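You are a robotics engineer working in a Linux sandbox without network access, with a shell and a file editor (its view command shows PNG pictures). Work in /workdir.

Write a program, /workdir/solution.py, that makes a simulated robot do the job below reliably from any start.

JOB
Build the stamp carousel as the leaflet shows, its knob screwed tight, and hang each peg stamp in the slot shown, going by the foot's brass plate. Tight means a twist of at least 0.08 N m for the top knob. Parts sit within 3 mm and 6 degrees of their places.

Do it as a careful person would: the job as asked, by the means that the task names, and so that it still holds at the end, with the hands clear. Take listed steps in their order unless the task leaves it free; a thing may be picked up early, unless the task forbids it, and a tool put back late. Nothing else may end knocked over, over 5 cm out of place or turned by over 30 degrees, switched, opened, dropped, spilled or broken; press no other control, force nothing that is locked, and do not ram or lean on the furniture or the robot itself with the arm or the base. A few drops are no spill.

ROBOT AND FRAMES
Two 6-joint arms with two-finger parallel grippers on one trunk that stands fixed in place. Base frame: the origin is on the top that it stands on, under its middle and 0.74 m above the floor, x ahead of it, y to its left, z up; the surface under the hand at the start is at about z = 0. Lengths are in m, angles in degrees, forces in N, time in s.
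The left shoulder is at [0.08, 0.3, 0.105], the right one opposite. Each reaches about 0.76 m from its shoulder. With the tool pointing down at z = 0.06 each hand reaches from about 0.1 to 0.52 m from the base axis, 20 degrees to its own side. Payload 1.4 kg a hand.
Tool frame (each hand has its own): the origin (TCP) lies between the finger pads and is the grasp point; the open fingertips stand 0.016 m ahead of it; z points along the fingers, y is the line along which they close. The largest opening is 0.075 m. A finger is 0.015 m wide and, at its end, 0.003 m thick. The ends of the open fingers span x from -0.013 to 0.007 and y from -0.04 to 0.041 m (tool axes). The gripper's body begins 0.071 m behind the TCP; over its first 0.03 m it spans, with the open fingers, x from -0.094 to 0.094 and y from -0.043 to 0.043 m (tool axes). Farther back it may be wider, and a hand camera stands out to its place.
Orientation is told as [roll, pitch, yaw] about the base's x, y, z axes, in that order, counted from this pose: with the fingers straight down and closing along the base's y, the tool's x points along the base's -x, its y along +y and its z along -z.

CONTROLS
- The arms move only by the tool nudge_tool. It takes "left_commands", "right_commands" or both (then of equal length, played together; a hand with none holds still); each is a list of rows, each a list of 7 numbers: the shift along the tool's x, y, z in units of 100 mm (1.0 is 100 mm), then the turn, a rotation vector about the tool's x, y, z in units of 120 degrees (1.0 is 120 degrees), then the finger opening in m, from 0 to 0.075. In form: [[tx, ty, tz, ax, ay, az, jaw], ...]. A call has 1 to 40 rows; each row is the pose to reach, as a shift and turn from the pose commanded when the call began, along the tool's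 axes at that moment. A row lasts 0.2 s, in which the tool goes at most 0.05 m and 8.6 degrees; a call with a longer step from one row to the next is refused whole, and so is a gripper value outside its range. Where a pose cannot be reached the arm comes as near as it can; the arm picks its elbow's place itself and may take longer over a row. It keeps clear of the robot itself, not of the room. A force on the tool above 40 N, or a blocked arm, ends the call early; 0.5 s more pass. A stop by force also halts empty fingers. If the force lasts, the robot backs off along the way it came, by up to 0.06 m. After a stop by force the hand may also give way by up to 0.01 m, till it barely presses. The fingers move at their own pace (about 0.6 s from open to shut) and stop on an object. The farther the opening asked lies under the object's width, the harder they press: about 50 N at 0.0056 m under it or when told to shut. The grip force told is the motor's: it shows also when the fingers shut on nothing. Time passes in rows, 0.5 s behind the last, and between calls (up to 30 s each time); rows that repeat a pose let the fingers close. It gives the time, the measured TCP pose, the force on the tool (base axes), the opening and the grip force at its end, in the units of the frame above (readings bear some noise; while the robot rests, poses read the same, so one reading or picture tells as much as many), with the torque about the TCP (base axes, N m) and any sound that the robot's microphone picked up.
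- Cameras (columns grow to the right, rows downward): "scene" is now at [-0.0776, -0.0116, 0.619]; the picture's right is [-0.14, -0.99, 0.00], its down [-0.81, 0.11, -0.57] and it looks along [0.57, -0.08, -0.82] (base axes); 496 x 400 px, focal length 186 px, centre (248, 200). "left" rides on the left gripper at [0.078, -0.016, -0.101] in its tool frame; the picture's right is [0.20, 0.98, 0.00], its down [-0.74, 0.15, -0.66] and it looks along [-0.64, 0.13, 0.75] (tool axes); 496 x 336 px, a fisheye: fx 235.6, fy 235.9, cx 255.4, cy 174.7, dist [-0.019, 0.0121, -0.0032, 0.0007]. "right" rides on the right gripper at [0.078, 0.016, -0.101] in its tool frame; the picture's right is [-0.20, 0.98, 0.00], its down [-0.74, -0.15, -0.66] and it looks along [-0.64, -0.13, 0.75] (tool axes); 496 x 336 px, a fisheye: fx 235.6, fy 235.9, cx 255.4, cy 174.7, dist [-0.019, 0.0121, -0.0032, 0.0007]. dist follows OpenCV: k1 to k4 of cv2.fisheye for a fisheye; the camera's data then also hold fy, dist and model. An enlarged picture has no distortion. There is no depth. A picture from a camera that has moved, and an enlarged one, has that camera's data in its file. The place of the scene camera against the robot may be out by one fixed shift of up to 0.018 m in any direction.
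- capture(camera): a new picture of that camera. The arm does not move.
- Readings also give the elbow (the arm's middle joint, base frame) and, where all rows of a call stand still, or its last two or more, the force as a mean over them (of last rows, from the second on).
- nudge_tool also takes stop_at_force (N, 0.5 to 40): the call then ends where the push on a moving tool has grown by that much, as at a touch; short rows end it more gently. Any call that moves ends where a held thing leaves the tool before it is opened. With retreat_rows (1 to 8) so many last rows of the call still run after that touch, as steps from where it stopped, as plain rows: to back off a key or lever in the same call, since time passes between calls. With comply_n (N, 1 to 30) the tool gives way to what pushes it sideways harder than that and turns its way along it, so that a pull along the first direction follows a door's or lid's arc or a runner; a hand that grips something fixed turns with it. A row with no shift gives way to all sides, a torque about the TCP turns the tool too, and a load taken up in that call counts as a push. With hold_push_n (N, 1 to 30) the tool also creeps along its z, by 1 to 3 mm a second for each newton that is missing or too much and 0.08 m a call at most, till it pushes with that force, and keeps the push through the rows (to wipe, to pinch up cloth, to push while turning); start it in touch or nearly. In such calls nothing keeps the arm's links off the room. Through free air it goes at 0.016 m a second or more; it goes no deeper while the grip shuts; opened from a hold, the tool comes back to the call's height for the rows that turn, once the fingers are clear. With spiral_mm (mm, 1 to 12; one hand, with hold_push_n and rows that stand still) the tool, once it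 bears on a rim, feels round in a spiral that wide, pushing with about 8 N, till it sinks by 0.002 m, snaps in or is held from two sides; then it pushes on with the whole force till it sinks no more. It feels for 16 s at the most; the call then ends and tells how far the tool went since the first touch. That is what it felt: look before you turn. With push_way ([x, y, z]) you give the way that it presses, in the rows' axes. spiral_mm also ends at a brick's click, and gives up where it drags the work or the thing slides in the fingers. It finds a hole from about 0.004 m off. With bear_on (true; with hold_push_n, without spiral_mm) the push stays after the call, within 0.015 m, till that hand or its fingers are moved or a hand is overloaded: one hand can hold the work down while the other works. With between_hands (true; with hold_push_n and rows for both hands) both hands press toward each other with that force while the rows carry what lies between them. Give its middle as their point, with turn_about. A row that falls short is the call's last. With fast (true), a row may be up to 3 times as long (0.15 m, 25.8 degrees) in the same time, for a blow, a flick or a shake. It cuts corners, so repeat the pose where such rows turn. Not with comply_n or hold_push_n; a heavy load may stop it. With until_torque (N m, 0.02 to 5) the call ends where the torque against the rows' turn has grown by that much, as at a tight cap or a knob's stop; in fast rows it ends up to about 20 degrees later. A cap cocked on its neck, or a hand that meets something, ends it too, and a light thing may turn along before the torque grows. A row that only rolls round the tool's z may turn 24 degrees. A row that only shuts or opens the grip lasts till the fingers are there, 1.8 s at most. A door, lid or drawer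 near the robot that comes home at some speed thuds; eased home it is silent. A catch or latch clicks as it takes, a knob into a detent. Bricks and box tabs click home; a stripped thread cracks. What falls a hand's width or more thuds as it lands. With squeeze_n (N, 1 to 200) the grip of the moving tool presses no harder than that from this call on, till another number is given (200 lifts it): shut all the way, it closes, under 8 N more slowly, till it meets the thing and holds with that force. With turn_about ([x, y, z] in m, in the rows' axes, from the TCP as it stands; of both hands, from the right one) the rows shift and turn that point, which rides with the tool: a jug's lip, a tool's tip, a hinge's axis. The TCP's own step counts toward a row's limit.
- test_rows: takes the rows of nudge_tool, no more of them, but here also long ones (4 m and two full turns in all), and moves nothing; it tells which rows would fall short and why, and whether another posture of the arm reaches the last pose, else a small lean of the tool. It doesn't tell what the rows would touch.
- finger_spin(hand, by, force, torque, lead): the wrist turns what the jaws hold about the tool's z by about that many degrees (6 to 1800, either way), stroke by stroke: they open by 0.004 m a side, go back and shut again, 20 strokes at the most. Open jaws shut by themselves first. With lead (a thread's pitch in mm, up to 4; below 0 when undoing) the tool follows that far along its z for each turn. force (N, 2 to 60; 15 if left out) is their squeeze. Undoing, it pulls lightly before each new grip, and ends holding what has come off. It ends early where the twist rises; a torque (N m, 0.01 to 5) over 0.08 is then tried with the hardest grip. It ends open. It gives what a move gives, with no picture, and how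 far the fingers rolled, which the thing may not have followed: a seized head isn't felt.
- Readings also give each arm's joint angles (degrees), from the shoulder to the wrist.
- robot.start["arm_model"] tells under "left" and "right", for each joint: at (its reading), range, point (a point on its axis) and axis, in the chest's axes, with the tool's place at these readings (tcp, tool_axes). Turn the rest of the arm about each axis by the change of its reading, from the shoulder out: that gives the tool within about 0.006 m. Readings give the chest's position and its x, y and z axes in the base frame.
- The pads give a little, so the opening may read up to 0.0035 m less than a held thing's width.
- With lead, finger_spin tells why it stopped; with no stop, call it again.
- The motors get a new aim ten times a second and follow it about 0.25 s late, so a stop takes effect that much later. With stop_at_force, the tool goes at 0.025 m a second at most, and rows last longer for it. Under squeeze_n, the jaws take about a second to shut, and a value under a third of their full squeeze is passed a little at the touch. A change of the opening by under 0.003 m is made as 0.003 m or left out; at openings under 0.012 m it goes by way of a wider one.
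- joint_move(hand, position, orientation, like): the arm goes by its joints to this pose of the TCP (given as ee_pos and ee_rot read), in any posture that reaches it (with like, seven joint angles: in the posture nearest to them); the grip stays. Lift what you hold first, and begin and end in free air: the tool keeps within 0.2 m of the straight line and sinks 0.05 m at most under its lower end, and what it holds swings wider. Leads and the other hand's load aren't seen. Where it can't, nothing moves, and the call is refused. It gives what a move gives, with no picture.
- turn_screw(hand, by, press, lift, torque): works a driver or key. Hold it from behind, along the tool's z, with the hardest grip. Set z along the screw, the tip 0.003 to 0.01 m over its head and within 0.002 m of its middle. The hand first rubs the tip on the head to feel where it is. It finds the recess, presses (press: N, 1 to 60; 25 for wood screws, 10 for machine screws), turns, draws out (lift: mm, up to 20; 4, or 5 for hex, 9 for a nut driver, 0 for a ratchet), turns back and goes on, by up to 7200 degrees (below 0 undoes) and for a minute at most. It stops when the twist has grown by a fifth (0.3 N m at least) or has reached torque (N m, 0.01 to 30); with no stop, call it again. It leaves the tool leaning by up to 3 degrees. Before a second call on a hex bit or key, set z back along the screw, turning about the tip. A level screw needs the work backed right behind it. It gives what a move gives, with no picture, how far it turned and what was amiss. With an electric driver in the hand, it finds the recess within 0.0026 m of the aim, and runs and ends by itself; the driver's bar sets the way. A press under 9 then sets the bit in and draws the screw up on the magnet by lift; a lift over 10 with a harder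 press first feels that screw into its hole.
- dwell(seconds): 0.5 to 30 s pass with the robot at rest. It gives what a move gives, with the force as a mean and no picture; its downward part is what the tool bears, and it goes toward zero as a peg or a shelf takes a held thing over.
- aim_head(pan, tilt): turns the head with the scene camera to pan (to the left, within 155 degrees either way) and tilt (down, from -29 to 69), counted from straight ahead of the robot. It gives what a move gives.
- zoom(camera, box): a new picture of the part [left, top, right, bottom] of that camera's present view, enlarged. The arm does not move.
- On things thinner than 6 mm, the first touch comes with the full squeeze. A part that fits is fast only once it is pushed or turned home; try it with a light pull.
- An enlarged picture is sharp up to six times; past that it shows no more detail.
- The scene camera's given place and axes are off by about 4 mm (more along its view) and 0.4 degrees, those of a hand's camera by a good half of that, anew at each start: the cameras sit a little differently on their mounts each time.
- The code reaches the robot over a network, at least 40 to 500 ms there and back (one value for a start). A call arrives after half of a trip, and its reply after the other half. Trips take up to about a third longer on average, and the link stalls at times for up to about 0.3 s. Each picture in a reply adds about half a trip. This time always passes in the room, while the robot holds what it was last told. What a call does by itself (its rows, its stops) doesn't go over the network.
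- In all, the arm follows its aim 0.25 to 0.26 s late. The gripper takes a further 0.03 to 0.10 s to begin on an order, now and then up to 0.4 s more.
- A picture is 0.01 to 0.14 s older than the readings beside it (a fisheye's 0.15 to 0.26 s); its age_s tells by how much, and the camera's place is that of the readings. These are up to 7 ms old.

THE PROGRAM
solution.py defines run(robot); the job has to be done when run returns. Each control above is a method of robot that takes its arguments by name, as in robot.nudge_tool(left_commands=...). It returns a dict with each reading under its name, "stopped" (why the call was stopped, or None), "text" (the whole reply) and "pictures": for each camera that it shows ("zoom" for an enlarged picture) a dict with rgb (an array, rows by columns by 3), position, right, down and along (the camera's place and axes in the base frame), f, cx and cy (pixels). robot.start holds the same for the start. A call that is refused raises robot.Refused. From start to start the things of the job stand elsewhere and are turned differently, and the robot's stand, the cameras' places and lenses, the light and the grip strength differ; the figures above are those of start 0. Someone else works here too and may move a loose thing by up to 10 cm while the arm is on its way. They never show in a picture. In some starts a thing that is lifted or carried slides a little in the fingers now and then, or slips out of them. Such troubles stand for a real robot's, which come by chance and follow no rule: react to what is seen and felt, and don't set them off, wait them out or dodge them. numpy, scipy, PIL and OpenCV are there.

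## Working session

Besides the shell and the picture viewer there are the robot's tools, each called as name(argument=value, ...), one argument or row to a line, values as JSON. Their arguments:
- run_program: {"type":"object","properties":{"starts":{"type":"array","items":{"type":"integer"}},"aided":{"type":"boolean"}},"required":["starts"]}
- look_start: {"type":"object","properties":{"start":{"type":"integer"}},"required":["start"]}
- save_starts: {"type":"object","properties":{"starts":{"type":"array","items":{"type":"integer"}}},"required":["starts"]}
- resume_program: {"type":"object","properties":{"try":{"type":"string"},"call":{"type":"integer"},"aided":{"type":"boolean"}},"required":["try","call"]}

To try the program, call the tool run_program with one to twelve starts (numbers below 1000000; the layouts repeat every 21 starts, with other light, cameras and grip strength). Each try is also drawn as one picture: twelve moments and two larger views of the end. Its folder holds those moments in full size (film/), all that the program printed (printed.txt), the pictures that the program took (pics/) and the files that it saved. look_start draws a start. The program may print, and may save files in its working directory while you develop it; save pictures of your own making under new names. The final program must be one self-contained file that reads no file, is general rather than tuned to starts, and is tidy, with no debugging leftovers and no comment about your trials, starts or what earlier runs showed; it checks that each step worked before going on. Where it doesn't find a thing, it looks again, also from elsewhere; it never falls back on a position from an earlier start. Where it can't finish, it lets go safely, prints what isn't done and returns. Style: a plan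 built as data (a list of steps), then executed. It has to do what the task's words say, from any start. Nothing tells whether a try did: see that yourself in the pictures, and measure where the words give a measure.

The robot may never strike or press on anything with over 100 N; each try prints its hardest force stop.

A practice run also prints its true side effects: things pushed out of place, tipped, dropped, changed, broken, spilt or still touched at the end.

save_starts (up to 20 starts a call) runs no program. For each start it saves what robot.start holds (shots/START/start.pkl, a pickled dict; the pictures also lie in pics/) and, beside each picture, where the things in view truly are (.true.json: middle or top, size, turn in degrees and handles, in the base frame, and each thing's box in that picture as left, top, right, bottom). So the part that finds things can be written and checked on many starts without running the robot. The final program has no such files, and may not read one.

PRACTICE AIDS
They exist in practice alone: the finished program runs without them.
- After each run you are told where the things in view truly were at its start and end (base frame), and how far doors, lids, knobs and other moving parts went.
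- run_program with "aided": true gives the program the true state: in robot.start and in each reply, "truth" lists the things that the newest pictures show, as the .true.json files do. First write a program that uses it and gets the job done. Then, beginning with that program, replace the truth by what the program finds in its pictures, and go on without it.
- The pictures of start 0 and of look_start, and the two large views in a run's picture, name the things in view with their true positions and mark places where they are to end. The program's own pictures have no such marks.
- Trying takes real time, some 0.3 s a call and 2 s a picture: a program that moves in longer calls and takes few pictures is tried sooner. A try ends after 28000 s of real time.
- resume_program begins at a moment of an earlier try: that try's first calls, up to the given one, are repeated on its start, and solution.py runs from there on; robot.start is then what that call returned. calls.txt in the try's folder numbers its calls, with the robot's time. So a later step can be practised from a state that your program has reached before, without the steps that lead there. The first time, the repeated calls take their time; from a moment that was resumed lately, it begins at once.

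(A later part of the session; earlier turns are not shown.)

```bash
cd /workdir && cat src/i_space.py src/j_grips.py
```

```text
# ---------------------------------------------------------------- room to move

def finger_points():
    z, back, thick = np.array(FINGER_SECTIONS[::-1], float).T
    points = []
    for depth in (16, 12, 8, 3, -3, -10, -18, -27, -36, -45, -54, -62):
        rear = np.interp(depth, z, back)
        for x in np.linspace(rear, 7, int(np.clip((7 - rear) / 5, 3, 9))):
            points += [[x, 0, depth, 0], [x, np.interp(depth, z, thick), depth, 0]]
    return np.array(points) * MM


def palm_balls(side):
    balls = [[x, y, -68, 6] for x in np.linspace(-88, 1, 10) for y in np.linspace(-37, 37, 8)]
    balls += [[x, y, -82, 13] for x in np.linspace(-81, -6, 5) for y in (-30, 0, 30)]
    balls += [[-44, 0, z, 32] for z in (-110, -140, -170)] + [[-84, 0, -102, 19]]
    balls += [[-16 + 88 * t, -16 * side * t, -123 + 7 * t, 8] for t in np.linspace(0, 1, 9)] + [[88, -18 * side, -112, 20]]
    return np.array(balls) * MM


def cylinders_of(part):
    """Upright cylinders around the part's pieces: height of the middle, radius, half height."""
    rows = []
    for piece in part.shape:
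        if piece.kind != 'mark':
            top = piece.points[:, 2].max()
            bottom = piece.points[:, 2].min() - piece.thickness
            rows.append([(top + bottom) / 2, np.hypot(*piece.points[:, :2].T).max(), (top - bottom) / 2])
    return np.array(rows)


def skin_points(part):
    """Points on the part's surface, as balls of no size."""
    rings = [circle(radius, middle + up * half, int(12 + radius / 0.002))
             for middle, radius, half in cylinders_of(part) for up in (-1, 0, 1)]
    return np.pad(np.vstack(rings), ((0, 0), (0, 1)))


FLIGHT_FLOOR, SPINDLE_TOP = 62 * MM, DIM['foot']['z3'] * MM
FINGER_POINTS = finger_points()
PALM_BALLS = {side: palm_balls(side) for side in (1, -1)}
# The robot's mast and the columns of its arms: middle, axis, radius, half height.
FIXTURES = [[0, 0, 0.35, *UP, 0.065, 0.35], [0.06, 0.3, 0.04, *UP, 0.055, 0.04], [0.06, -0.3, 0.04, *UP, 0.055, 0.04]]


def placed(balls, pose):
    return np.c_[pose(balls[:, :3]), balls[:, 3]]


def hand_balls(arm, opening, load=None):
    """Balls (x, y, z, radius) in the tool's frame for a hand and its load (part, pose in the hand)."""
    finger = FINGER_POINTS + [0, opening / 2, 0, 0]
    balls = [finger, finger * [1, -1, 1, 1], PALM_BALLS[arm.side]]
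    if load:
        balls.append(placed(skin_points(load[0]), load[1]))
    return np.vstack(balls)


def elbow_room(arm, q, balls):
    """How far a hand stays out of the zones round its own upper arm and the other shoulder, which the robot does not enter."""
    tool, joints, _ = arm.chain(q)
    points, way = tool(balls[:, :3]), unit(joints[2] - joints[1])
    along = ((points - joints[1]) @ way).clip(0, UPPER_ARM)
    own = np.linalg.norm(points - joints[1] - along[:, None] * way, axis=1) - np.interp(along, (0, 0.04), (0.048, 0.04))
    other = np.linalg.norm(points - vec(0.08, -0.3 * arm.side, 0.105), axis=1) - 0.055
    return min((np.minimum(own, other) - balls[:, 3]).min(), 0.03)


def base_gaps(points):
    """How far points stay out of the boxes over the arms' base plates, which the robot does not enter."""
    beyond = np.abs(np.abs(points) - (0.06, 0.3, 0)) - (0.036, 0.1, 0.052)
    return np.linalg.norm(np.maximum(beyond, 0), axis=1, keepdims=True) - 6 * MM


class Space:
    """What a hand has to keep clear of: the table and its clutter, the robot's fixtures, the parts, and further `balls`."""

    def __init__(self, world, without=(), balls=()):
        frames, rows, self.owners = world.frames(world.belief.x), list(FIXTURES), [None] * (2 + len(FIXTURES))
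        for part in world.parts.values():
            if part.known and part not in without and not part.held:
                pose = frames[part][0]
                rows += [[*pose(middle * UP), *pose.axis, radius, half] for middle, radius, half in cylinders_of(part)]
                self.owners += [part] * len(cylinders_of(part))
        self.rows = np.array(rows + [[*ball[:3], *UP, ball[3], ball[3]] for ball in balls])
        self.clutter, self.fence = world.clutter, world.fence
        self.floor = FLIGHT_FLOOR if world.foot.known else SPINDLE_TOP + 0.025

    def gaps(self, pose, balls):
        """The distance of the balls from the table, from the clutter and from each other thing, up to 3 cm."""
        points, radii = pose(balls[:, :3]), balls[:, 3:]
        size = np.hypot(self.rows[:, 6], self.rows[:, 7])[:, None] + 0.03
        low, high = (points - radii).min(0), (points + radii).max(0)
        near = np.all((self.rows[:, :3] + size > low) & (self.rows[:, :3] - size < high), 1)
        middle, axis, (radius, half) = self.rows[near, :3], self.rows[near, 3:6], self.rows[near, 6:].T
        along = points @ axis.T - np.sum(middle * axis, 1)
        square_distance = np.sum(points ** 2, 1)[:, None] - 2 * points @ middle.T + np.sum(middle ** 2, 1)
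        side, end = np.sqrt(np.maximum(square_distance - along ** 2, 0)) - radius, np.abs(along) - half
        distance = np.minimum(np.maximum(side, end), 0) + np.hypot(np.maximum(side, 0), np.maximum(end, 0))
        gaps = np.full(len(self.rows), 0.03)
        gaps[near] = (distance - radii).min(0)
        outside = [(points @ faces[:, :3].T + faces[:, 3]).max(1, keepdims=True) - radii for faces in self.clutter]
        clutter = min(map(np.min, outside + [base_gaps(points) - radii]))
        return np.minimum(np.r_[(points[:, 2:] - radii).min(), clutter, gaps], 0.03)

    def room(self, arm, pose, balls):
        """The gaps of an arm's hand, followed by that to the robot's own arms."""
        return np.r_[self.gaps(pose, balls), elbow_room(arm, arm.joints_for(pose), balls)]

    def neighbours(self, poses, balls, within):
        """The loose parts that come this near to the balls at any of these poses, the nearest first."""
        gaps = np.min([self.gaps(pose, balls) for pose in poses], 0)
        near = dict.fromkeys(self.owners[k] for k in np.argsort(gaps) if gaps[k] < within)
        return [part for part in near if part and part.loose and part.name != 'foot']

    def screening(self, eye, point):
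        """How much stands in the line of sight: 0 for nothing, 1 or more for each thing that blocks it."""
        sight = np.pad(np.linspace(eye, point, 30), ((0, 0), (0, 1)))
        return float(np.sum(np.maximum(0, 1 - self.gaps(Pose(), sight)[1:] / 0.012)))

    def outreach(self, pose, balls):
        """How far low parts of the hand stand out of the area where the parts were laid out."""
        points = pose(balls[:, :3])
        beyond = (points[:, :2] @ self.fence[:, :2].T + self.fence[:, 2]).max(1) + balls[:, 3]
        return float((beyond - 0.3 * (points[:, 2] - balls[:, 3])).max())


def fence_around(points):
    """The sides (normal, offset) of the smallest box along the base's axes that holds these places."""
    low, high = np.min(points, 0), np.max(points, 0)
    return np.array([[1, 0, -high[0]], [0, 1, -high[1]], [-1, 0, 0.0], [0, -1, low[1]]])


def line(a, b, step=0.012):
    """Poses from a to b, without a."""
    twist = a.twist_to(b)
    count = int(np.ceil(max(norm(twist[:3]) / step, norm(twist[3:]) / (5 * DEG), 1)))
    return [a.nudged(twist * (k + 1) / count) for k in range(count)]


def swing(arm, a, b):
    """Tool poses on the way between two sets of joint angles, without the first."""
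    count = int(np.ceil(max(np.abs(b - a).max() / (4 * DEG), norm(arm.pose_at(a).p - arm.pose_at(b).p) / 0.012, 1)))
    return [arm.pose_at(a + (b - a) * (k + 1) / count) for k in range(count)]


def raised(arm, pose, height):
    """Joint angles for this pose lifted to a height, drawn away from the nearer shoulder, and leaning out if need be."""
    rise, away = max(0, height - pose.p[2]), (pose.p - arm.shoulder * [1, arm.side * np.sign(pose.p[1]), 1]) * [1, 1, 0]
    top = pose.p + rise * UP + np.clip(0.17 - norm(away), 0, 2 * rise) * unit(away)
    across = np.cross(unit((top - arm.shoulder) * [1, 1, 0]), UP)
    for lean in np.arange(0, 61, 4) * DEG:
        q = arm.joints_for(Pose(top, rot(across * lean) @ pose.R))
        if joint_margin(q) > (3 * DEG if rise else 0):
            return q
    return None


def late_climbs(arm, low, near, far):
    """Corners (joint angles) of ways that keep to the height of `low` under a part of the swing from `near` to `far`."""
    height = arm.pose_at(low).p[2]
    for share in (0.7, 0.55, 0.4, 0.25, 0.1) if arm.pose_at(near).p[2] > height + 0.02 else ():
        over = arm.pose_at(near + share * (far - near))
        under = arm.joints_for(over.shifted((height - over.p[2]) * UP))
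        if joint_margin(under) > 3 * DEG:
            yield low, under, near + (share + 0.15) * (far - near), far


def route(space, arm, start, goal, balls, loaded):
    """The lowest way from one pose to another that keeps well clear of everything, or None. A load climbs as late as it can."""
    first, last = arm.joints_for(start), arm.joints_for(goal)
    if first is None or joint_margin(last) < 0:
        return None
    ends = [(pose.p, space.room(arm, pose, balls)) for pose in (start, goal)]

    def way_by(corners, least):
        legs = [swing(arm, a, b) for a, b in zip((first, *corners), (*corners, last)) if norm(a - b) > 1e-4]
        slack = 0.0
        for pose in (pose for leg in legs for pose in leg):
            wanted = np.min([gaps - 0.002 + 0.1 * norm(pose.p - p) for p, gaps in ends], 0).clip(None, 0.016)
            gaps = space.room(arm, pose, balls)
            slack = min(slack, (gaps - wanted).min() if np.all(gaps > wanted.clip(None, 0.004)) else -1)
            if slack < least:
                break
        return slack, legs

    best, best_slack, tops, low = None, -0.008, [first, last], None
    lowest = min(pose.p[2] + max(0, space.floor - (pose(balls[:, :3])[:, 2] - balls[:, 3]).min()) for pose in (start, goal))
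    for height in np.arange(lowest, max(0.3, lowest, start.p[2], goal.p[2]) + 0.01, 0.015):
        tops = [top if q is None else q for top, q in zip(tops, (raised(arm, start, height), raised(arm, goal, height)))]
        low = tops[0] if low is None else low
        slack, legs = way_by(tops, best_slack)
        if slack == 0:
            lower = (way_by(corners, 0) for corners in late_climbs(arm, low, *tops) if loaded)
            return next((legs for slack, legs in lower if slack == 0), legs)
        if slack > best_slack:
            best, best_slack = legs, slack
    return best
# ---------------------------------------------------------------- choosing how to hold a part

FINGER_END, PAD, HOVER, STROKE = vec(2, 0, 16) * MM, vec(1, 0, 11) * MM, 40 * MM, 100 * DEG
SPINS, PUSH, STAND_OFF = np.arange(36) * 10 * DEG, 42 * MM, 14 * MM
# For each kind of part: its width where it is held, and how far above its underside the fingers end.
HOLD = dict(collar=(26, 1.0), sleeve=(20.6, 23), lwheel=(23.6, 6), swheel=(23.6, 6), knob=(26.2, 9),
            lstamp=(19.8, 35.5), sstamp=(17.2, 30))
# For a part that lies on its side: its width and the distance from its underside at the places where it can be held.
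HOLD_ACROSS = dict(collar=[(26, 1)], sleeve=[(20.6, 7), (20.6, 28)], knob=[(25.8, 7), (25.8, 15)],
                   lstamp=[(27.8, 7), (19.8, 41)], sstamp=[(20, 5), (17.2, 35)])


class Grip:
    """One arm's way to hold a part; `on_part` is the tool's pose in the part's frame."""

    def __init__(self, arm, part, on_part, width):
        self.arm, self.part, self.on_part = arm, part, on_part
        self.height, self.pivot, self.tilt = on_part(FINGER_END)[2], on_part(PAD)[2], angle_between(on_part.axis, -UP)
        self.width, self.wide, self.ajar = width, width + 0.015, width + 0.009
        self.from_above, self.by_ends = self.tilt < 46 * DEG, abs(on_part.R[2, 1]) > 0.7
        self.hover = max(HOVER, FLIGHT_FLOOR - (self.height if self.from_above else 0.005))

    def tool(self, pose, spin):
        """The tool's pose for the part at `pose`, turned by `spin` about the part's axis."""
        return pose @ Pose(R=rot_z(spin)) @ self.on_part

    def spin_on(self, pose):
        """The spin that the hand now has on the part at `pose`."""
        return rotvec(self.tool(pose, 0).R.T @ self.arm.pose.R) @ self.on_part.R[2]

    def arc(self, pose, first, last):
        """Tool poses from one spin to another, the short way round."""
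        return [self.tool(pose, first + wrap(last - first) * share) for share in np.linspace(0, 1, 21)[1:]]


def grip_from_above(arm, part, tilt):
    width, height = vec(*HOLD[part.kind]) * MM
    height += max(5 * MM * np.sin(tilt), -9 * MM * np.sin(tilt))
    return Grip(arm, part, Pose(height * UP, tool_axes(0, tilt)) @ Pose(-FINGER_END), width)


def grips_on_table(arm, part, pose, tilts):
    """The grips on a part as it stands, leans or lies. The last two are held across, or a lying one by its two ends."""
    if abs(pose.axis[2]) > 0.95:
        grips = [grip_from_above(arm, part, tilt * DEG) for tilt in tilts]
        return grips if upright(pose) else [Grip(arm, part, on_its_head(part) @ grip.on_part, grip.width) for grip in grips]
    holds = [(width * MM, along * MM, 0) for width, along in HOLD_ACROSS.get(part.kind, ())]
    holds += [(2 * part.middle, part.middle, np.pi / 2)] * int(abs(pose.axis[2]) < 0.3)
    return [Grip(arm, part, pose.inverse() @ Pose(pose(along * UP), tool_axes(yaw + way, tilt * DEG)) @ Pose(-PAD), width)
            for width, along, way in holds for yaw in azimuth(pose.axis) + vec(0, np.pi)
            for tilt in (-24, -15, -4, 8, 20, 32, 42)]


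def spins_on_table(pose):
    return SPINS if abs(pose.axis[2]) > 0.95 else SPINS[:1]


def unease(arm, checks):
    """The cost of a move [(space, tool pose, balls)]: nearness to things, limits, and poses that went wrong."""
    margin, strain, reach, gaps, palm = np.pi, 0.0, 0.0, {}, PALM_BALLS[arm.side]
    for _, pose, _ in checks:
        q = arm.joints_for(pose)
        margin = min(margin, joint_margin(q))
        if margin < 2.5 * DEG or spare_reach(q) < 12 * MM or (pose(palm[:, :3])[:, 2] - palm[:, 3]).min() < 10 * MM:
            return np.inf
        stretch = max(0, 0.06 - spare_reach(q))
        strain = max(strain, ((q[4] - np.pi / 2) / (50 * DEG)) ** 2 + (q[5] / (100 * DEG)) ** 2 + (stretch / 0.015) ** 2)
    for space, pose, balls in checks:
        gaps[space] = np.minimum(gaps.get(space, 1.0), space.room(arm, pose, balls)[1:])
        if gaps[space].min() < 0.8 * MM:
            return np.inf
        reach = max(reach, space.outreach(pose, balls))
    crowding = sum(np.sum((np.maximum(0, 12 - gap / MM) / 3.5) ** 2) for gap in gaps.values())
    repeats = sum(5 * np.exp(-(norm(twist[3:]) / (25 * DEG)) ** 2 - (norm(twist[:2]) / 0.05) ** 2)
                  for twist in map(pose.twist_to, arm.mishaps))
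    return crowding + repeats + (max(0, 12 - margin / DEG) / 4) ** 2 + (max(0, reach / MM - 15) / 10) ** 2 + 0.5 * strain


class Pick:
    """A way to take a part: the grip, its spin about the part, and a sideways shift before the lift.

    `cost` is that of the whole move, `crowding` that of the taking alone.
    """

    def __init__(self, cost, crowding, grip, spin, way_out):
        self.cost, self.crowding, self.grip, self.spin, self.way_out = cost, crowding, grip, spin, way_out


def way_out(world, part, space):
    """A sideways shift after which the part can be lifted straight up."""
    pose, skin = world.pose(part), skin_points(part)
    away = unit((pose.p - world.pose(world.foot).p) * [1, 1, 0])
    shifts = [0 * UP] + [length * rot_z(angle * DEG) @ away
                         for length in (0.008, 0.016, 0.028) for angle in (0, 40, -40) if not caught(pose)]
    room = [min(space.gaps(pose.shifted(shift + up * UP), skin)[1:].min() for up in (0.003, 0.02, HOVER, 0.06))
            for shift in shifts]
    return shifts[int(np.argmax(np.minimum(room, 0.005)))]


def choose_pick(world, part, seat, arms):
    """The easiest way to take the part from the table so that it can go to its seat, or None."""
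    space, pose, best = Space(world, [part]), world.pose(part), Pick(1e3, 0, None, 0, 0 * UP)
    out, spins = way_out(world, part, space), spins_on_table(pose)
    for arm in arms:
        for grip in grips_on_table(arm, part, pose, seat.tilts):
            spread, shut = hand_balls(arm, grip.wide), hand_balls(arm, grip.width)
            tools = [grip.tool(pose, spin) for spin in spins]
            way = [(up * UP, spread) for up in (0, 0.012, 0.025, grip.hover)]
            way += [(out + up * UP, shut) for up in (0.003, HOVER) if out.any()]
            picks = np.array([unease(arm, [(space, tool.shifted(shift), balls) for shift, balls in way]) for tool in tools])
            price = seat.price(grip) if picks.min() < best.cost else np.inf
            if picks.min() + price < best.cost:
                screening = vec(*(space.screening(tool(arm.mount.p) + 0.016 * UP, pose(grip.pivot * UP)) for tool in tools))
                costs = (picks + 2 * screening)[:, None] + [seat.cost(grip, spin) for spin in seat.spins] + price
                if part.keyed:
                    costs[np.abs(wrap(spins[:, None] - seat.spins, np.pi / 2)) > DEG] = np.inf
                if costs.min() < best.cost:
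                    k = costs.min(1).argmin()
                    best = Pick(costs.min(), picks[k], grip, spins[k], out)
    return best if best.grip else None


def choose_turn(seat, grips):
    """The easiest of these grips and its turn at the seat, or None."""
    options = [(seat.price(grip) + seat.cost(grip, turn), grip, turn)
               for grip in grips for turn in seat.spins[::9 if grip.part.keyed else 1]]
    cost, grip, turn = min(options, key=lambda option: option[0])
    return (grip, turn) if cost < np.inf else None


class Seat:
    """A place for a part: `home` on its `parent`. It tells what a grip costs there, at each of its `spins`."""
    spins, best_tilt = SPINS, 22

    def blockers(self):
        return []

    def price(self, grip):
        """The hand's camera sees best from low down, with the fingers leaning away from it."""
        return ((grip.tilt / DEG - self.best_tilt) / 14) ** 2 + 4 * (grip.on_part.R[2, 0] > 0)


class SpindleSeat(Seat):
    """A place on the spindle, at a height above the table."""
    tilts, best_tilt = (28, 34, 22, 38, 16), 26

    def __init__(self, world, part, height):
        self.parent, self.height, self.home = world.foot, height, Pose(height * UP)
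        self.space, self.foot = Space(world, [part]), world.pose(world.foot)
        self.over = self.foot.shifted((SPINDLE_TOP + 0.016) * UP)

    def landings(self, part):
        """Where a part that falls onto the spindle can come to rest: on its seat, or caught at the top."""
        cocked = [Pose(141 * MM * UP, rot(37 * DEG * level(angle))) @ Pose(-part.middle * UP) for angle in SPINS[::3]]
        return [self.home] + dict(collar=cocked, sleeve=[], knob=[Pose(143 * MM * UP)]).get(part.kind, [Pose(133 * MM * UP)])

    def lowest(self, grip):
        """How far down the hand can take the part before the spindle's top meets the gripper."""
        return max(self.height + 1 * MM, SPINDLE_TOP + 7 * MM - grip.height - 78 * MM / np.cos(min(grip.tilt, 45 * DEG)))

    def price(self, grip):
        return super().price(grip) + ((self.lowest(grip) - self.height) / 0.025) ** 2

    def cost(self, grip, spin):
        balls, way = hand_balls(grip.arm, grip.ajar), (self.foot.shifted(self.lowest(grip) * UP), self.over)
        return unease(grip.arm, [(self.space, grip.tool(pose, spin), balls) for pose in way])


class StudSeat(SpindleSeat):
    """The threaded stud on the spindle's top. A spin is that at which a stroke of the knob begins."""
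    tilts = (26, 30, 34, 22)

    def cost(self, grip, spin):
        balls, seated = hand_balls(grip.arm, grip.wide), self.foot @ self.home
        way = [(seated, spin - STROKE), (seated, spin - STROKE / 2), (seated, spin), (self.over, spin)]
        return unease(grip.arm, [(self.space, grip.tool(*place), balls) for place in way])


class SlotSeat(Seat):
    """A wheel's slot. Its frame is that of a stamp hanging there, with x pointing out of the slot."""
    tilts = (22, 30, 14, 6, 36, -4, -14, -24)

    def __init__(self, world, part, wheel, number):
        slots, first, radius = SLOTS[wheel]
        size, angle = DIM[part.kind], first + number * 2 * np.pi / slots
        self.parent, self.neck = world.parts[wheel], size['z3'] * MM
        self.home = Pose(radius * level(angle) + (DIM[wheel]['t'] * MM - self.neck) * UP, rot_z(angle))
        self.rim = DIM[wheel]['R'] * MM - radius
        self.entry = self.rim + (size['R'] + 4) * MM
        self.wheel, self.skin, self.space = world.pose(self.parent), skin_points(part), Space(world, [part])
        self.axes, self.over = self.wheel.R @ self.home.R, self.wheel @ self.at(0, HOVER)

    def at(self, out, up):
        return self.home @ Pose([out, 0, up])

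    def landings(self, part):
        """Where a stamp that falls in the slot can stay hanging."""
        return [self.at(out, 0) for out in vec(0, 6, 12) * MM]

    def blockers(self):
        """The loose parts that stand in the stamp's way into the slot."""
        way = [self.wheel @ self.at(self.entry * share, 5 * MM) for share in (0, 0.5, 1)]
        return self.space.neighbours(way, self.skin, 4 * MM)

    def cost(self, grip, spin):
        """Beside the ease of the move, the camera should look along the slot, and not through the spindle."""
        shut, ajar = hand_balls(grip.arm, grip.width), hand_balls(grip.arm, grip.ajar)
        way = [(0, 0.0025, ajar), (0, 0.015, ajar), (0, HOVER, ajar),
               (self.entry / 2, 0.005, shut), (self.entry, 0.005, shut), (self.entry, HOVER, shut)]
        tool = grip.tool(Pose(), spin)
        eye = tool(grip.arm.mount.p)
        view = 3 * tool.R[0, 1] ** 2 + 4 * (eye[0] < 0) * np.exp(-(eye[1] / eye[0] * norm(self.home.p[:2]) / 0.014) ** 2)
        checks = [(self.space, grip.tool(self.wheel @ self.at(out, up), spin), balls) for out, up, balls in way]
        return view + unease(grip.arm, checks)


class TableSeat(Seat):
    """A free place on the table."""
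    tilts = (22, 30, 14, 6, 36, -4, -14, -24, -34, -42)

    def __init__(self, space, home):
        self.parent, self.space, self.home, self.spins = None, space, home, spins_on_table(home)

    def price(self, grip):
        return super().price(grip) if upright(self.home) else 4.0 * grip.by_ends

    def cost(self, grip, spin):
        balls, way = hand_balls(grip.arm, grip.wide), [self.home.shifted(up * UP) for up in (0, 0.02, grip.hover)]
        return unease(grip.arm, [(self.space, grip.tool(pose, spin), balls) for pose in way])


class OtherHand(Seat):
    """The other hand, which takes a toppled part by its upper end on the way to a `seat`."""
    spins, tilts = SPINS[:1], (22, 30, 14)

    def __init__(self, world, part, seat):
        self.world, self.part, self.space = world, part, Space(world, [part])
        grips = [grip_from_above(arm, part, tilt * DEG) for arm in world.arms.values() for tilt in seat.tilts[:3]]
        self.takers = [(min([seat.cost(grip, spin) for spin in seat.spins] + [30]) + seat.price(grip), grip) for grip in grips]

    def meetings(self, held):
        """The ways (cost, grip, spin) in which the other hand gets past the one that has the part."""
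        giver = placed(np.vstack([hand_balls(held.arm, opening) for opening in (held.width, held.ajar)]), held.on_part)
        for cost, grip in self.takers:
            balls = np.vstack([hand_balls(grip.arm, opening) for opening in (grip.width, grip.wide)])
            for spin in SPINS[::3] if grip.arm is not held.arm else ():
                gap = np.inf
                for back in (0, 0.015, HOVER):
                    if gap > 5 * MM:
                        taker = placed(balls, grip.tool(Pose(back * UP), spin))
                        gap = min(gap, (cdist(taker[:, :3], giver[:, :3]) - taker[:, 3:] - giver[:, 3]).min())
                if gap > 5 * MM:
                    yield cost + (max(0, 18 - gap / MM) / 3) ** 2, grip, spin

    def price(self, grip):
        return min((meeting[0] for meeting in self.meetings(grip)), default=np.inf)

    def cost(self, grip, spin):
        return 0.0

    def choose(self, held):
        """Tries places in the air at random. Gives the part's pose, and the other hand's grip and spin, or None."""
        meetings, giver, best, least = sorted(self.meetings(held), key=lambda meeting: meeting[0])[:30], held.arm, None, np.inf
        foot, chance = self.world.pose(self.world.foot).p, np.random.default_rng(0)
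        for k in range(12000 * bool(meetings)):
            cost, grip, spin = meetings[k % len(meetings)]
            point = chance.uniform((0.16, -0.16, 0.12), (0.38, 0.16, 0.27))
            yaw, tilt, roll = chance.uniform((-70, 10, -100), (70, 110, 100)) * DEG
            taker = Pose(point, tool_axes(azimuth(point - grip.arm.shoulder) + yaw, tilt) @ rot_z(roll))
            pose = taker @ grip.tool(Pose(), spin).inverse()
            tool = held.tool(pose, 0)
            cost += (point[2] / 0.12) ** 2 + 4 * np.exp(-(norm((point - foot)[:2]) / 0.11) ** 2)
            apart = giver.side * (tool(-0.2 * UP) - taker(-0.2 * UP))[1]
            margins = (joint_margin(arm.solve(place)) for arm, place in ((giver, tool), (grip.arm, taker)))
            if cost < least and apart > 0.12 and all(margin > 8 * DEG for margin in margins):
                for hand, poses in ((held, [tool]), (grip, [taker, taker.shifted(HOVER * pose.axis)])):
                    balls = hand_balls(hand.arm, hand.wide) + [0, 0, 0, 0.012]
                    cost += unease(hand.arm, [(self.space, place, balls) for place in poses])
                    cost += 20 * (min(self.space.gaps(place, balls)[0] for place in poses) < 0.025)
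                if cost < least:
                    best, least = (pose, grip, spin), cost
        return best


def choose_push(world, part):
    """The easiest way to slide the carousel off a part by its large wheel: arm, tool pose at the rim, direction. Or None."""
    wheel, built = world.parts['lwheel'], [world.foot] + [other for other in world.parts.values() if other.mounted]
    hub, skin = world.pose(wheel), np.vstack([placed(skin_points(other), world.pose(other)) for other in built])
    before, touching, after = Space(world), Space(world, [wheel]), Space(world, built + [part])
    options, toward = [], unit((world.pose(part)(part.middle * UP) - hub.p) * [1, 1, 0])
    for way in (level(azimuth(hub.R[:, 0]) + k * np.pi / 4) for k in range(8)):
        if way @ toward < -0.3 and after.gaps(Pose(PUSH * way), skin)[1:].min() > 5 * MM:
            rim = hub.p - (DIM['lwheel']['R'] + 4) * MM * way - 6 * MM * UP
            for arm, yaw, tilt in product(world.arms.values(), SPINS, (-10, 5, 20)):
                tool = Pose(rim, tool_axes(yaw, tilt * DEG)) @ Pose(-FINGER_END)
                stops = (before, HOVER * UP - STAND_OFF * way), (before, -STAND_OFF * way), (touching, 0), (after, PUSH * way)
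                cost = unease(arm, [(space, tool.shifted(shift), hand_balls(arm, 0)) for space, shift in stops])
                options.append((cost + 20 * way @ toward, arm, tool, way))
    cost, *push = min(options, key=lambda option: option[0], default=[np.inf])
    return push if cost < np.inf else None


def spare_places(world, part, arm, count=3):
    """Roomy places on the table, away from the carousel and within easy reach of the arm, the best first."""
    space, foot = Space(world, [part]), world.pose(world.foot).p
    places = table_grid(((0.14, 0.49), (-0.28, 0.29)), 0.01).reshape(-1, 3)
    room = (np.linalg.norm(places[:, None, :2] - space.rows[:, :2], axis=2) - space.rows[:, 6]).min(1)
    room = np.minimum(room, np.linalg.norm(places - foot, axis=1) - 0.135) - cylinders_of(part)[:, 1].max()
    stretch = np.abs(np.linalg.norm((places - arm.shoulder)[:, :2], axis=1) - 0.3)
    score = np.where(room > 0.012, np.minimum(room, 0.055) - 0.5 * np.maximum(stretch - 0.06, 0), -np.inf)
    for _ in range(count):
        if score.max() > -np.inf:
            best = places[score.argmax()]
            score[np.linalg.norm(places - best, axis=1) < 0.05] = -np.inf
            yield best
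```

```bash
cd /workdir && cat dev.py exp18.py; sed -n 440,510p runs/043_start102/calls.txt | tr '\n' ';'
```

```text
# ======== dev helpers
import pickle, time, os, traceback
class Logged:
    def __init__(s, robot):
        s.robot=robot; s.start=robot.start; s.Refused=robot.Refused; s.log=[]; s.n=0
    def __getattr__(s, name):
        f=getattr(s.robot,name)
        def g(**kw):
            t=time.time(); s.n+=1
            r=f(**kw)
            k={a:b for a,b in r.items() if a not in('pictures',)}
            k['pictures']={c:{a:b for a,b in p.items() if a!='rgb'} for c,p in r.get('pictures',{}).items()}
            s.log.append((name,kw,k,time.time()-t))
            return r
        return g
    def save(s): pickle.dump(s.log,open('log.pkl','wb'))
OFFLINE=os.path.basename(os.getcwd())=='workdir'; SNAP=True
_LOG=open('/dev/null' if OFFLINE else 'dev.txt','w')
def note(*a): print(*a,file=_LOG,flush=True)
np.set_printoptions(precision=1,suppress=True,linewidth=200)
_U=np.repeat([1e3,57.3],3)
def _overlay(w,s):
    view=s.view; im=(255*(view.rgb[:,:,::-1]/255.)**0.7).astype('u1'); x=w.belief.x
    for o in outlines(view,w.camera(s.camera,view,x)[0],{k:b[:2] for k,b in w.bodies(s.camera,x).items()}):
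        if o.piece.material=='robot' or o.piece.kind=='rim': continue
        for p in o.uv[o.free]: cv2.circle(im,tuple(np.round(p*8).astype(int)),5,(0,255,0),-1,cv2.LINE_AA,3)
    return im
_measure=World.measure; _fit=World.fit
def _ff(w,*a,**k):
    r=_fit(w,*a,**k)
    if getattr(w,'_grab',False): w.tallies=r[2]; w._grab=False
    return r
World.fit=_ff
def _m(w,s,*a,**k):
    w._grab=True
    if k.get('aligned') or OFFLINE: return _measure(w,s,*a,**k)
    os.makedirs('m',exist_ok=True); n=w.robot.n
    if SNAP: st=state_of(w); st['P']=st['P']; st['camera']=s.camera; st['names']=a[0] if a else None; pickle.dump(st,open(f'm/{n:04d}.pkl','wb'))
    before=w.frames(w.belief.x); v=_measure(w,s,*a,**k); after=w.frames(w.belief.x)
    cv2.imwrite(f'm/{n:04d}.jpg',_overlay(w,s))
    t=f'{n} see {s.camera} {"zoom" if s.view.dist is None else "full"} n={sum(x.found for x in w.tallies.values()):.0f} low='+','.join(f'{k}:{x.share:.2f}/{x.count:.0f}'+'!'*(v.get(k)==False) for k,x in w.tallies.items() if x.share<0.65 and x.count>6)
    for a in w.arms.values():
        if a.name==s.camera: t+=f' dtool={before[a][0].twist_to(after[a][0])*_U}'
    for p in w.parts.values():
        if p.known and isinstance(p.parent,Arm) and w.foot.known:
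            L=w.local(p); F=w.pose(w.foot).inverse()@w.pose(p); sp=w.tallies.get(p.name,Tally()); sp=sp.share,sp.count
            t+=f' held {p.name} {sp[0]:.2f}/{sp[1]:.0f} off={w.belief.x[w.belief.at[p.name]]*_U} onfoot={F.p*1e3} lean={F.axis[:2]*57.3}'+(f' yaw={azimuth(F.R[:,0])/DEG:.1f}' if p.keyed else '')
    note(t); return v
World.measure=_m
_play=Mover.play
def _r(m,arm,aims,**k):
    def log(stopped):
        r=[e for e in m.world.robot.log[-2:] if e[0]=='nudge_tool'][-1][2]
        note(f"{m.world.robot.n} move {arm.name} {len(aims)} t={r['clock']} at={arm.pose.p*1e3} miss={arm.reading.twist_to(aims[-1])*_U} w={arm.opening*1e3:.1f} F={r[arm.name+'_wrist_force']} T={r[arm.name+'_torque']}",r['stopped'] or '',r.get('sound') or r.get('sounds') or [l for l in r['text'].split('\n') if 'sound' in l or 'hear' in l] or '')
    try: r=_play(m,arm,aims,**k)
    except Trouble: log(None); raise
    log(r); return r
Mover.play=_r
_print=print
def print(*a,**k):
    if 'file' not in k and not OFFLINE: note('PRINT',*a)
    _print(*a,**k)
_take=Worker.take
def _t(k,part,pick):
    note('=====',part.name,pick.grip.arm.name,'tilt %.0f spin %.0f cost %.1f/%.1f'%(pick.grip.tilt/DEG*np.sign(pick.grip.on_part.axis[0]),pick.spin/DEG,pick.cost,pick.crowding),'at',k.world.pose(part).p*1e3,'out',pick.way_out*1e3); return _take(k,part,pick)
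Worker.take=_t
_find=Finder.find
_tried=Finder.tried
def _b(f,part,pose,**k):
    r=_tried(f,part,pose,**k); f.__dict__.setdefault('scores',{}); f.scores[part.name]=max(f.scores.get(part.name,0),r[0]); return r
def _f(f,parts,least):
    parts=list(parts); f.scores={}; r=_find(f,parts,least); w=f.world
    note('find',f.sighting.camera,'zoom'*(f.sighting.view.dist is None),' '.join(f"{p.name}:{f.scores.get(p.name,0):.2f}"+(f'@{w.pose(p).p*1e3}{w.pose(p).axis}' if p.known and p.last_place is not None else '') for p in parts)); return r
Finder.find=_f; Finder.tried=_b
_do=Builder.persist
def _d(k,name,action,*args):
    t=time.time(); c=time.process_time(); n=k.world.robot.n; _do(k,name,action,*args); w=k.world
    job=args[0] if args and isinstance(args[0],Job) else None
    use='calls %d real %.0f cpu %.0f'%(w.robot.n-n,time.time()-t,time.process_time()-c)
    if job and job.done:
        L=w.local(job.part); home=job.seat(w,job.part).home; v=Pose(job.part.pivot*UP); d=(home@v).inverse()@L@v
        W=w.parts['swheel' if w.parts['swheel'].mounted else 'lwheel']
        note('DONE',job.name,'off',d.p*1e3,rotvec(d.R)/DEG,'wheel',rotvec(w.local(W).R)/DEG if W.mounted else '',use)
    else: note('FAILED' if job else 'END',name,use)
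    checkpoint(k,name)
Builder.persist=_d
_glide=Mover.glide
PLAN=make_plan()
def _pp(p): return p.p,p.R
def state_of(w,worker=None):
    return dict(x=w.belief.x.copy(),P=w.belief.P.astype('f8' if worker else 'f4'),white=w.white,fence=w.fence,clutter=w.clutter,n=w.robot.n,
        views={k:dict(v.__dict__,rgb=None,stated=(v.stated.p,v.stated.R)) for k,v in w.full_view.items()},
        parts={k:(p.parent.name if p.parent else None,(p.rest.p,p.rest.R) if p.rest is not None else None) for k,p in w.parts.items()},
        extra={k:{a:b for a,b in p.__dict__.items() if isinstance(b,(bool,int,float,str)) or a=='last_place'} for k,p in w.parts.items()},
        readings={k:(a.reading.p,a.reading.R,a.joints,a.opening) for k,a in w.arms.items()},
        commands={k:(_pp(a.command),a.droop.copy(),[_pp(p) for p in a.way_back]) for k,a in w.arms.items()},
        jobs={j.name:j.part.name for s in PLAN for j in s if j.part},done={j.name:j.done for s in PLAN for j in s},
        arms={k:(a.lag,a.base_angle,a.mount.p,a.mount.R,a.jaw) for k,a in w.arms.items()})
def set_state(w,st,wk=None):
    w.belief.x,w.belief.P,w.white,w.fence=st['x'].copy(),st['P'].astype(float),st['white'],st['fence']
    w.clutter=st.get('clutter',[])
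    for k,d in st['views'].items(): v=View.__new__(View); v.__dict__=dict(d,stated=Pose(*d['stated'])); w.full_view[k]=v
    for k,(par,rest) in st['parts'].items():
        p=w.parts[k]; p.parent=w.arms.get(par) or w.parts.get(par); p.rest=rest and Pose(*rest); p.__dict__.update(st.get('extra',{}).get(k,{}))
    for k,(lag,b,p,R,j) in st['arms'].items():
        a=w.arms[k]; a.lag,a.base_angle,a.mount,a.jaw=lag,b,Pose(p,R),j
        if 'readings' in st: r=st['readings'][k]; a.reading,a.joints,a.opening=Pose(r[0],r[1]),r[2],r[3]
        a.mishaps=[]; a.held_width=a.opening
        if 'commands' in st: c=st['commands'][k]; a.command,a.droop,a.way_back=Pose(*c[0]),c[1].copy(),[Pose(*p) for p in c[2]]
    for s in PLAN:
        for j in s: j.part=w.parts.get(st.get('jobs',{}).get(j.name)); j.done=st.get('done',{}).get(j.name,bool(j.part and j.part.mounted)); j.looks=0
def checkpoint(worker,label):
    w=worker.world; w.call('dwell',seconds=0.5)
    pickle.dump(state_of(w,worker),open(f'ck{w.robot.n}.pkl','wb')); note('CHECKPOINT',w.robot.n,label); w.robot.save()
def restore(robot,run,n):
    f=f'/workdir/runs/{run}/ck{n}.pkl'; st=pickle.load(open(f if os.path.exists(f) else f'/workdir/runs/{run}/m/{n:04d}.pkl','rb')); first=robot.start
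    robot.start=pickle.load(open(f'/workdir/runs/{run}/start.pkl','rb')); pickle.dump(robot.start,open('start.pkl','wb'))
    open('first.txt','w').write(str(n)); w=World(robot); robot.n=n; wk=Builder(w); set_state(w,st,wk)
    return wk
def begin(robot):
    pickle.dump(dict(robot.start),open('start.pkl','wb')); return Builder(World(robot))
START=int(os.getcwd().split('start')[-1]) if 'start' in os.path.basename(os.getcwd()) else -1
def tb(): return 'CRASH '+'\n'.join(l[:150] for l in traceback.format_exc().split('\n') if not set(l.strip())<=set('~^'))
def run(robot):
    robot=Logged(robot)
    try: begin(robot).build(PLAN)
    except Exception: note(tb()); _print('CRASH')
    finally: robot.save()
def go_on(k):
    jobs=[j for s in PLAN for j in s]
    for step in PLAN+[jobs]:
        if not all(j.done for j in step) or step is jobs:
            if not k.complete(step): break
    k.persist('clearing the hands',k.wind_up); print([j.name for j in jobs if not j.done])
_rank=Finder.ranking
def _rk(f,part,earlier=()):
    r=_rank(f,part,earlier)
    if part.strayed and r: note('  rank',part.name,' '.join(f'{s:.2f}@{p(part.middle*UP)*1e3}{p.axis}' for s,p in r[:3]))
    return r
Finder.ranking=_rk
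def run(robot):
    robot=Logged(robot)
    try:
        robot.start=pickle.load(open('/workdir/runs/040_start73/start.pkl','rb')); k=begin(robot); w=k.world
        open('first.txt','w').write('0')
        w.call('dwell',seconds=0.5)
        for a in k.arms: a.command=a.reading
        w.parts['collar2'].last_place=vec(0.3,0,0.18)
        k.persist('finding the parts',k.get_ready); k.persist('making room',k.make_room,PLAN)
        k.complete(PLAN[0]); k.persist('clearing the hands',k.wind_up)
    except Exception: note(tb()); _print('CRASH')
    finally: robot.save()
440 714.3 s nudge_tool;441 714.4 s capture;442 716.7 s nudge_tool;443 716.8 s zoom;444 718.5 s nudge_tool;445 719.8 s nudge_tool;446 721.8 s nudge_tool;447 723.6 s nudge_tool;448 730.8 s nudge_tool;449 730.9 s zoom;450 736.1 s nudge_tool;451 736.2 s capture;452 738.3 s nudge_tool;453 738.4 s zoom;454 740.1 s nudge_tool;455 741.4 s nudge_tool;456 742.6 s nudge_tool;457 744.6 s nudge_tool;458 746.0 s nudge_tool;459 748.3 s nudge_tool;460 752.0 s nudge_tool;461 756.0 s nudge_tool;462 756.1 s capture;463 756.5 s zoom;464 759.0 s nudge_tool;465 759.1 s zoom;466 760.5 s nudge_tool;467 761.7 s nudge_tool;468 763.3 s nudge_tool;469 765.2 s nudge_tool;470 766.6 s nudge_tool;471 768.0 s nudge_tool;472 770.2 s nudge_tool;473 770.4 s zoom;474 775.3 s nudge_tool;475 778.4 s nudge_tool;476 778.5 s capture;477 780.4 s nudge_tool;478 780.5 s zoom;479 782.2 s nudge_tool;480 783.5 s nudge_tool;481 785.5 s nudge_tool;482 787.3 s nudge_tool;483 790.9 s nudge_tool;484 792.5 s dwell;485 793.9 s nudge_tool;486 796.0 s nudge_tool;487 799.2 s nudge_tool;488 799.3 s zoom;489 799.5 s zoom;490 799.7 s zoom;491 799.9 s zoom;492 800.0 s zoom;493 800.2 s zoom;494 810.8 s nudge_tool;495 810.9 s capture;496 811.3 s zoom;497 817.9 s nudge_tool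;498 818.0 s capture;499 818.4 s zoom;500 824.1 s nudge_tool;501 824.2 s capture;502 826.5 s nudge_tool;503 826.6 s zoom;504 828.4 s nudge_tool;505 830.4 s nudge_tool;506 833.2 s nudge_tool;507 835.9 s nudge_tool;508 854.4 s nudge_tool;509 855.9 s nudge_tool;510 857.2 s nudge_tool;
```

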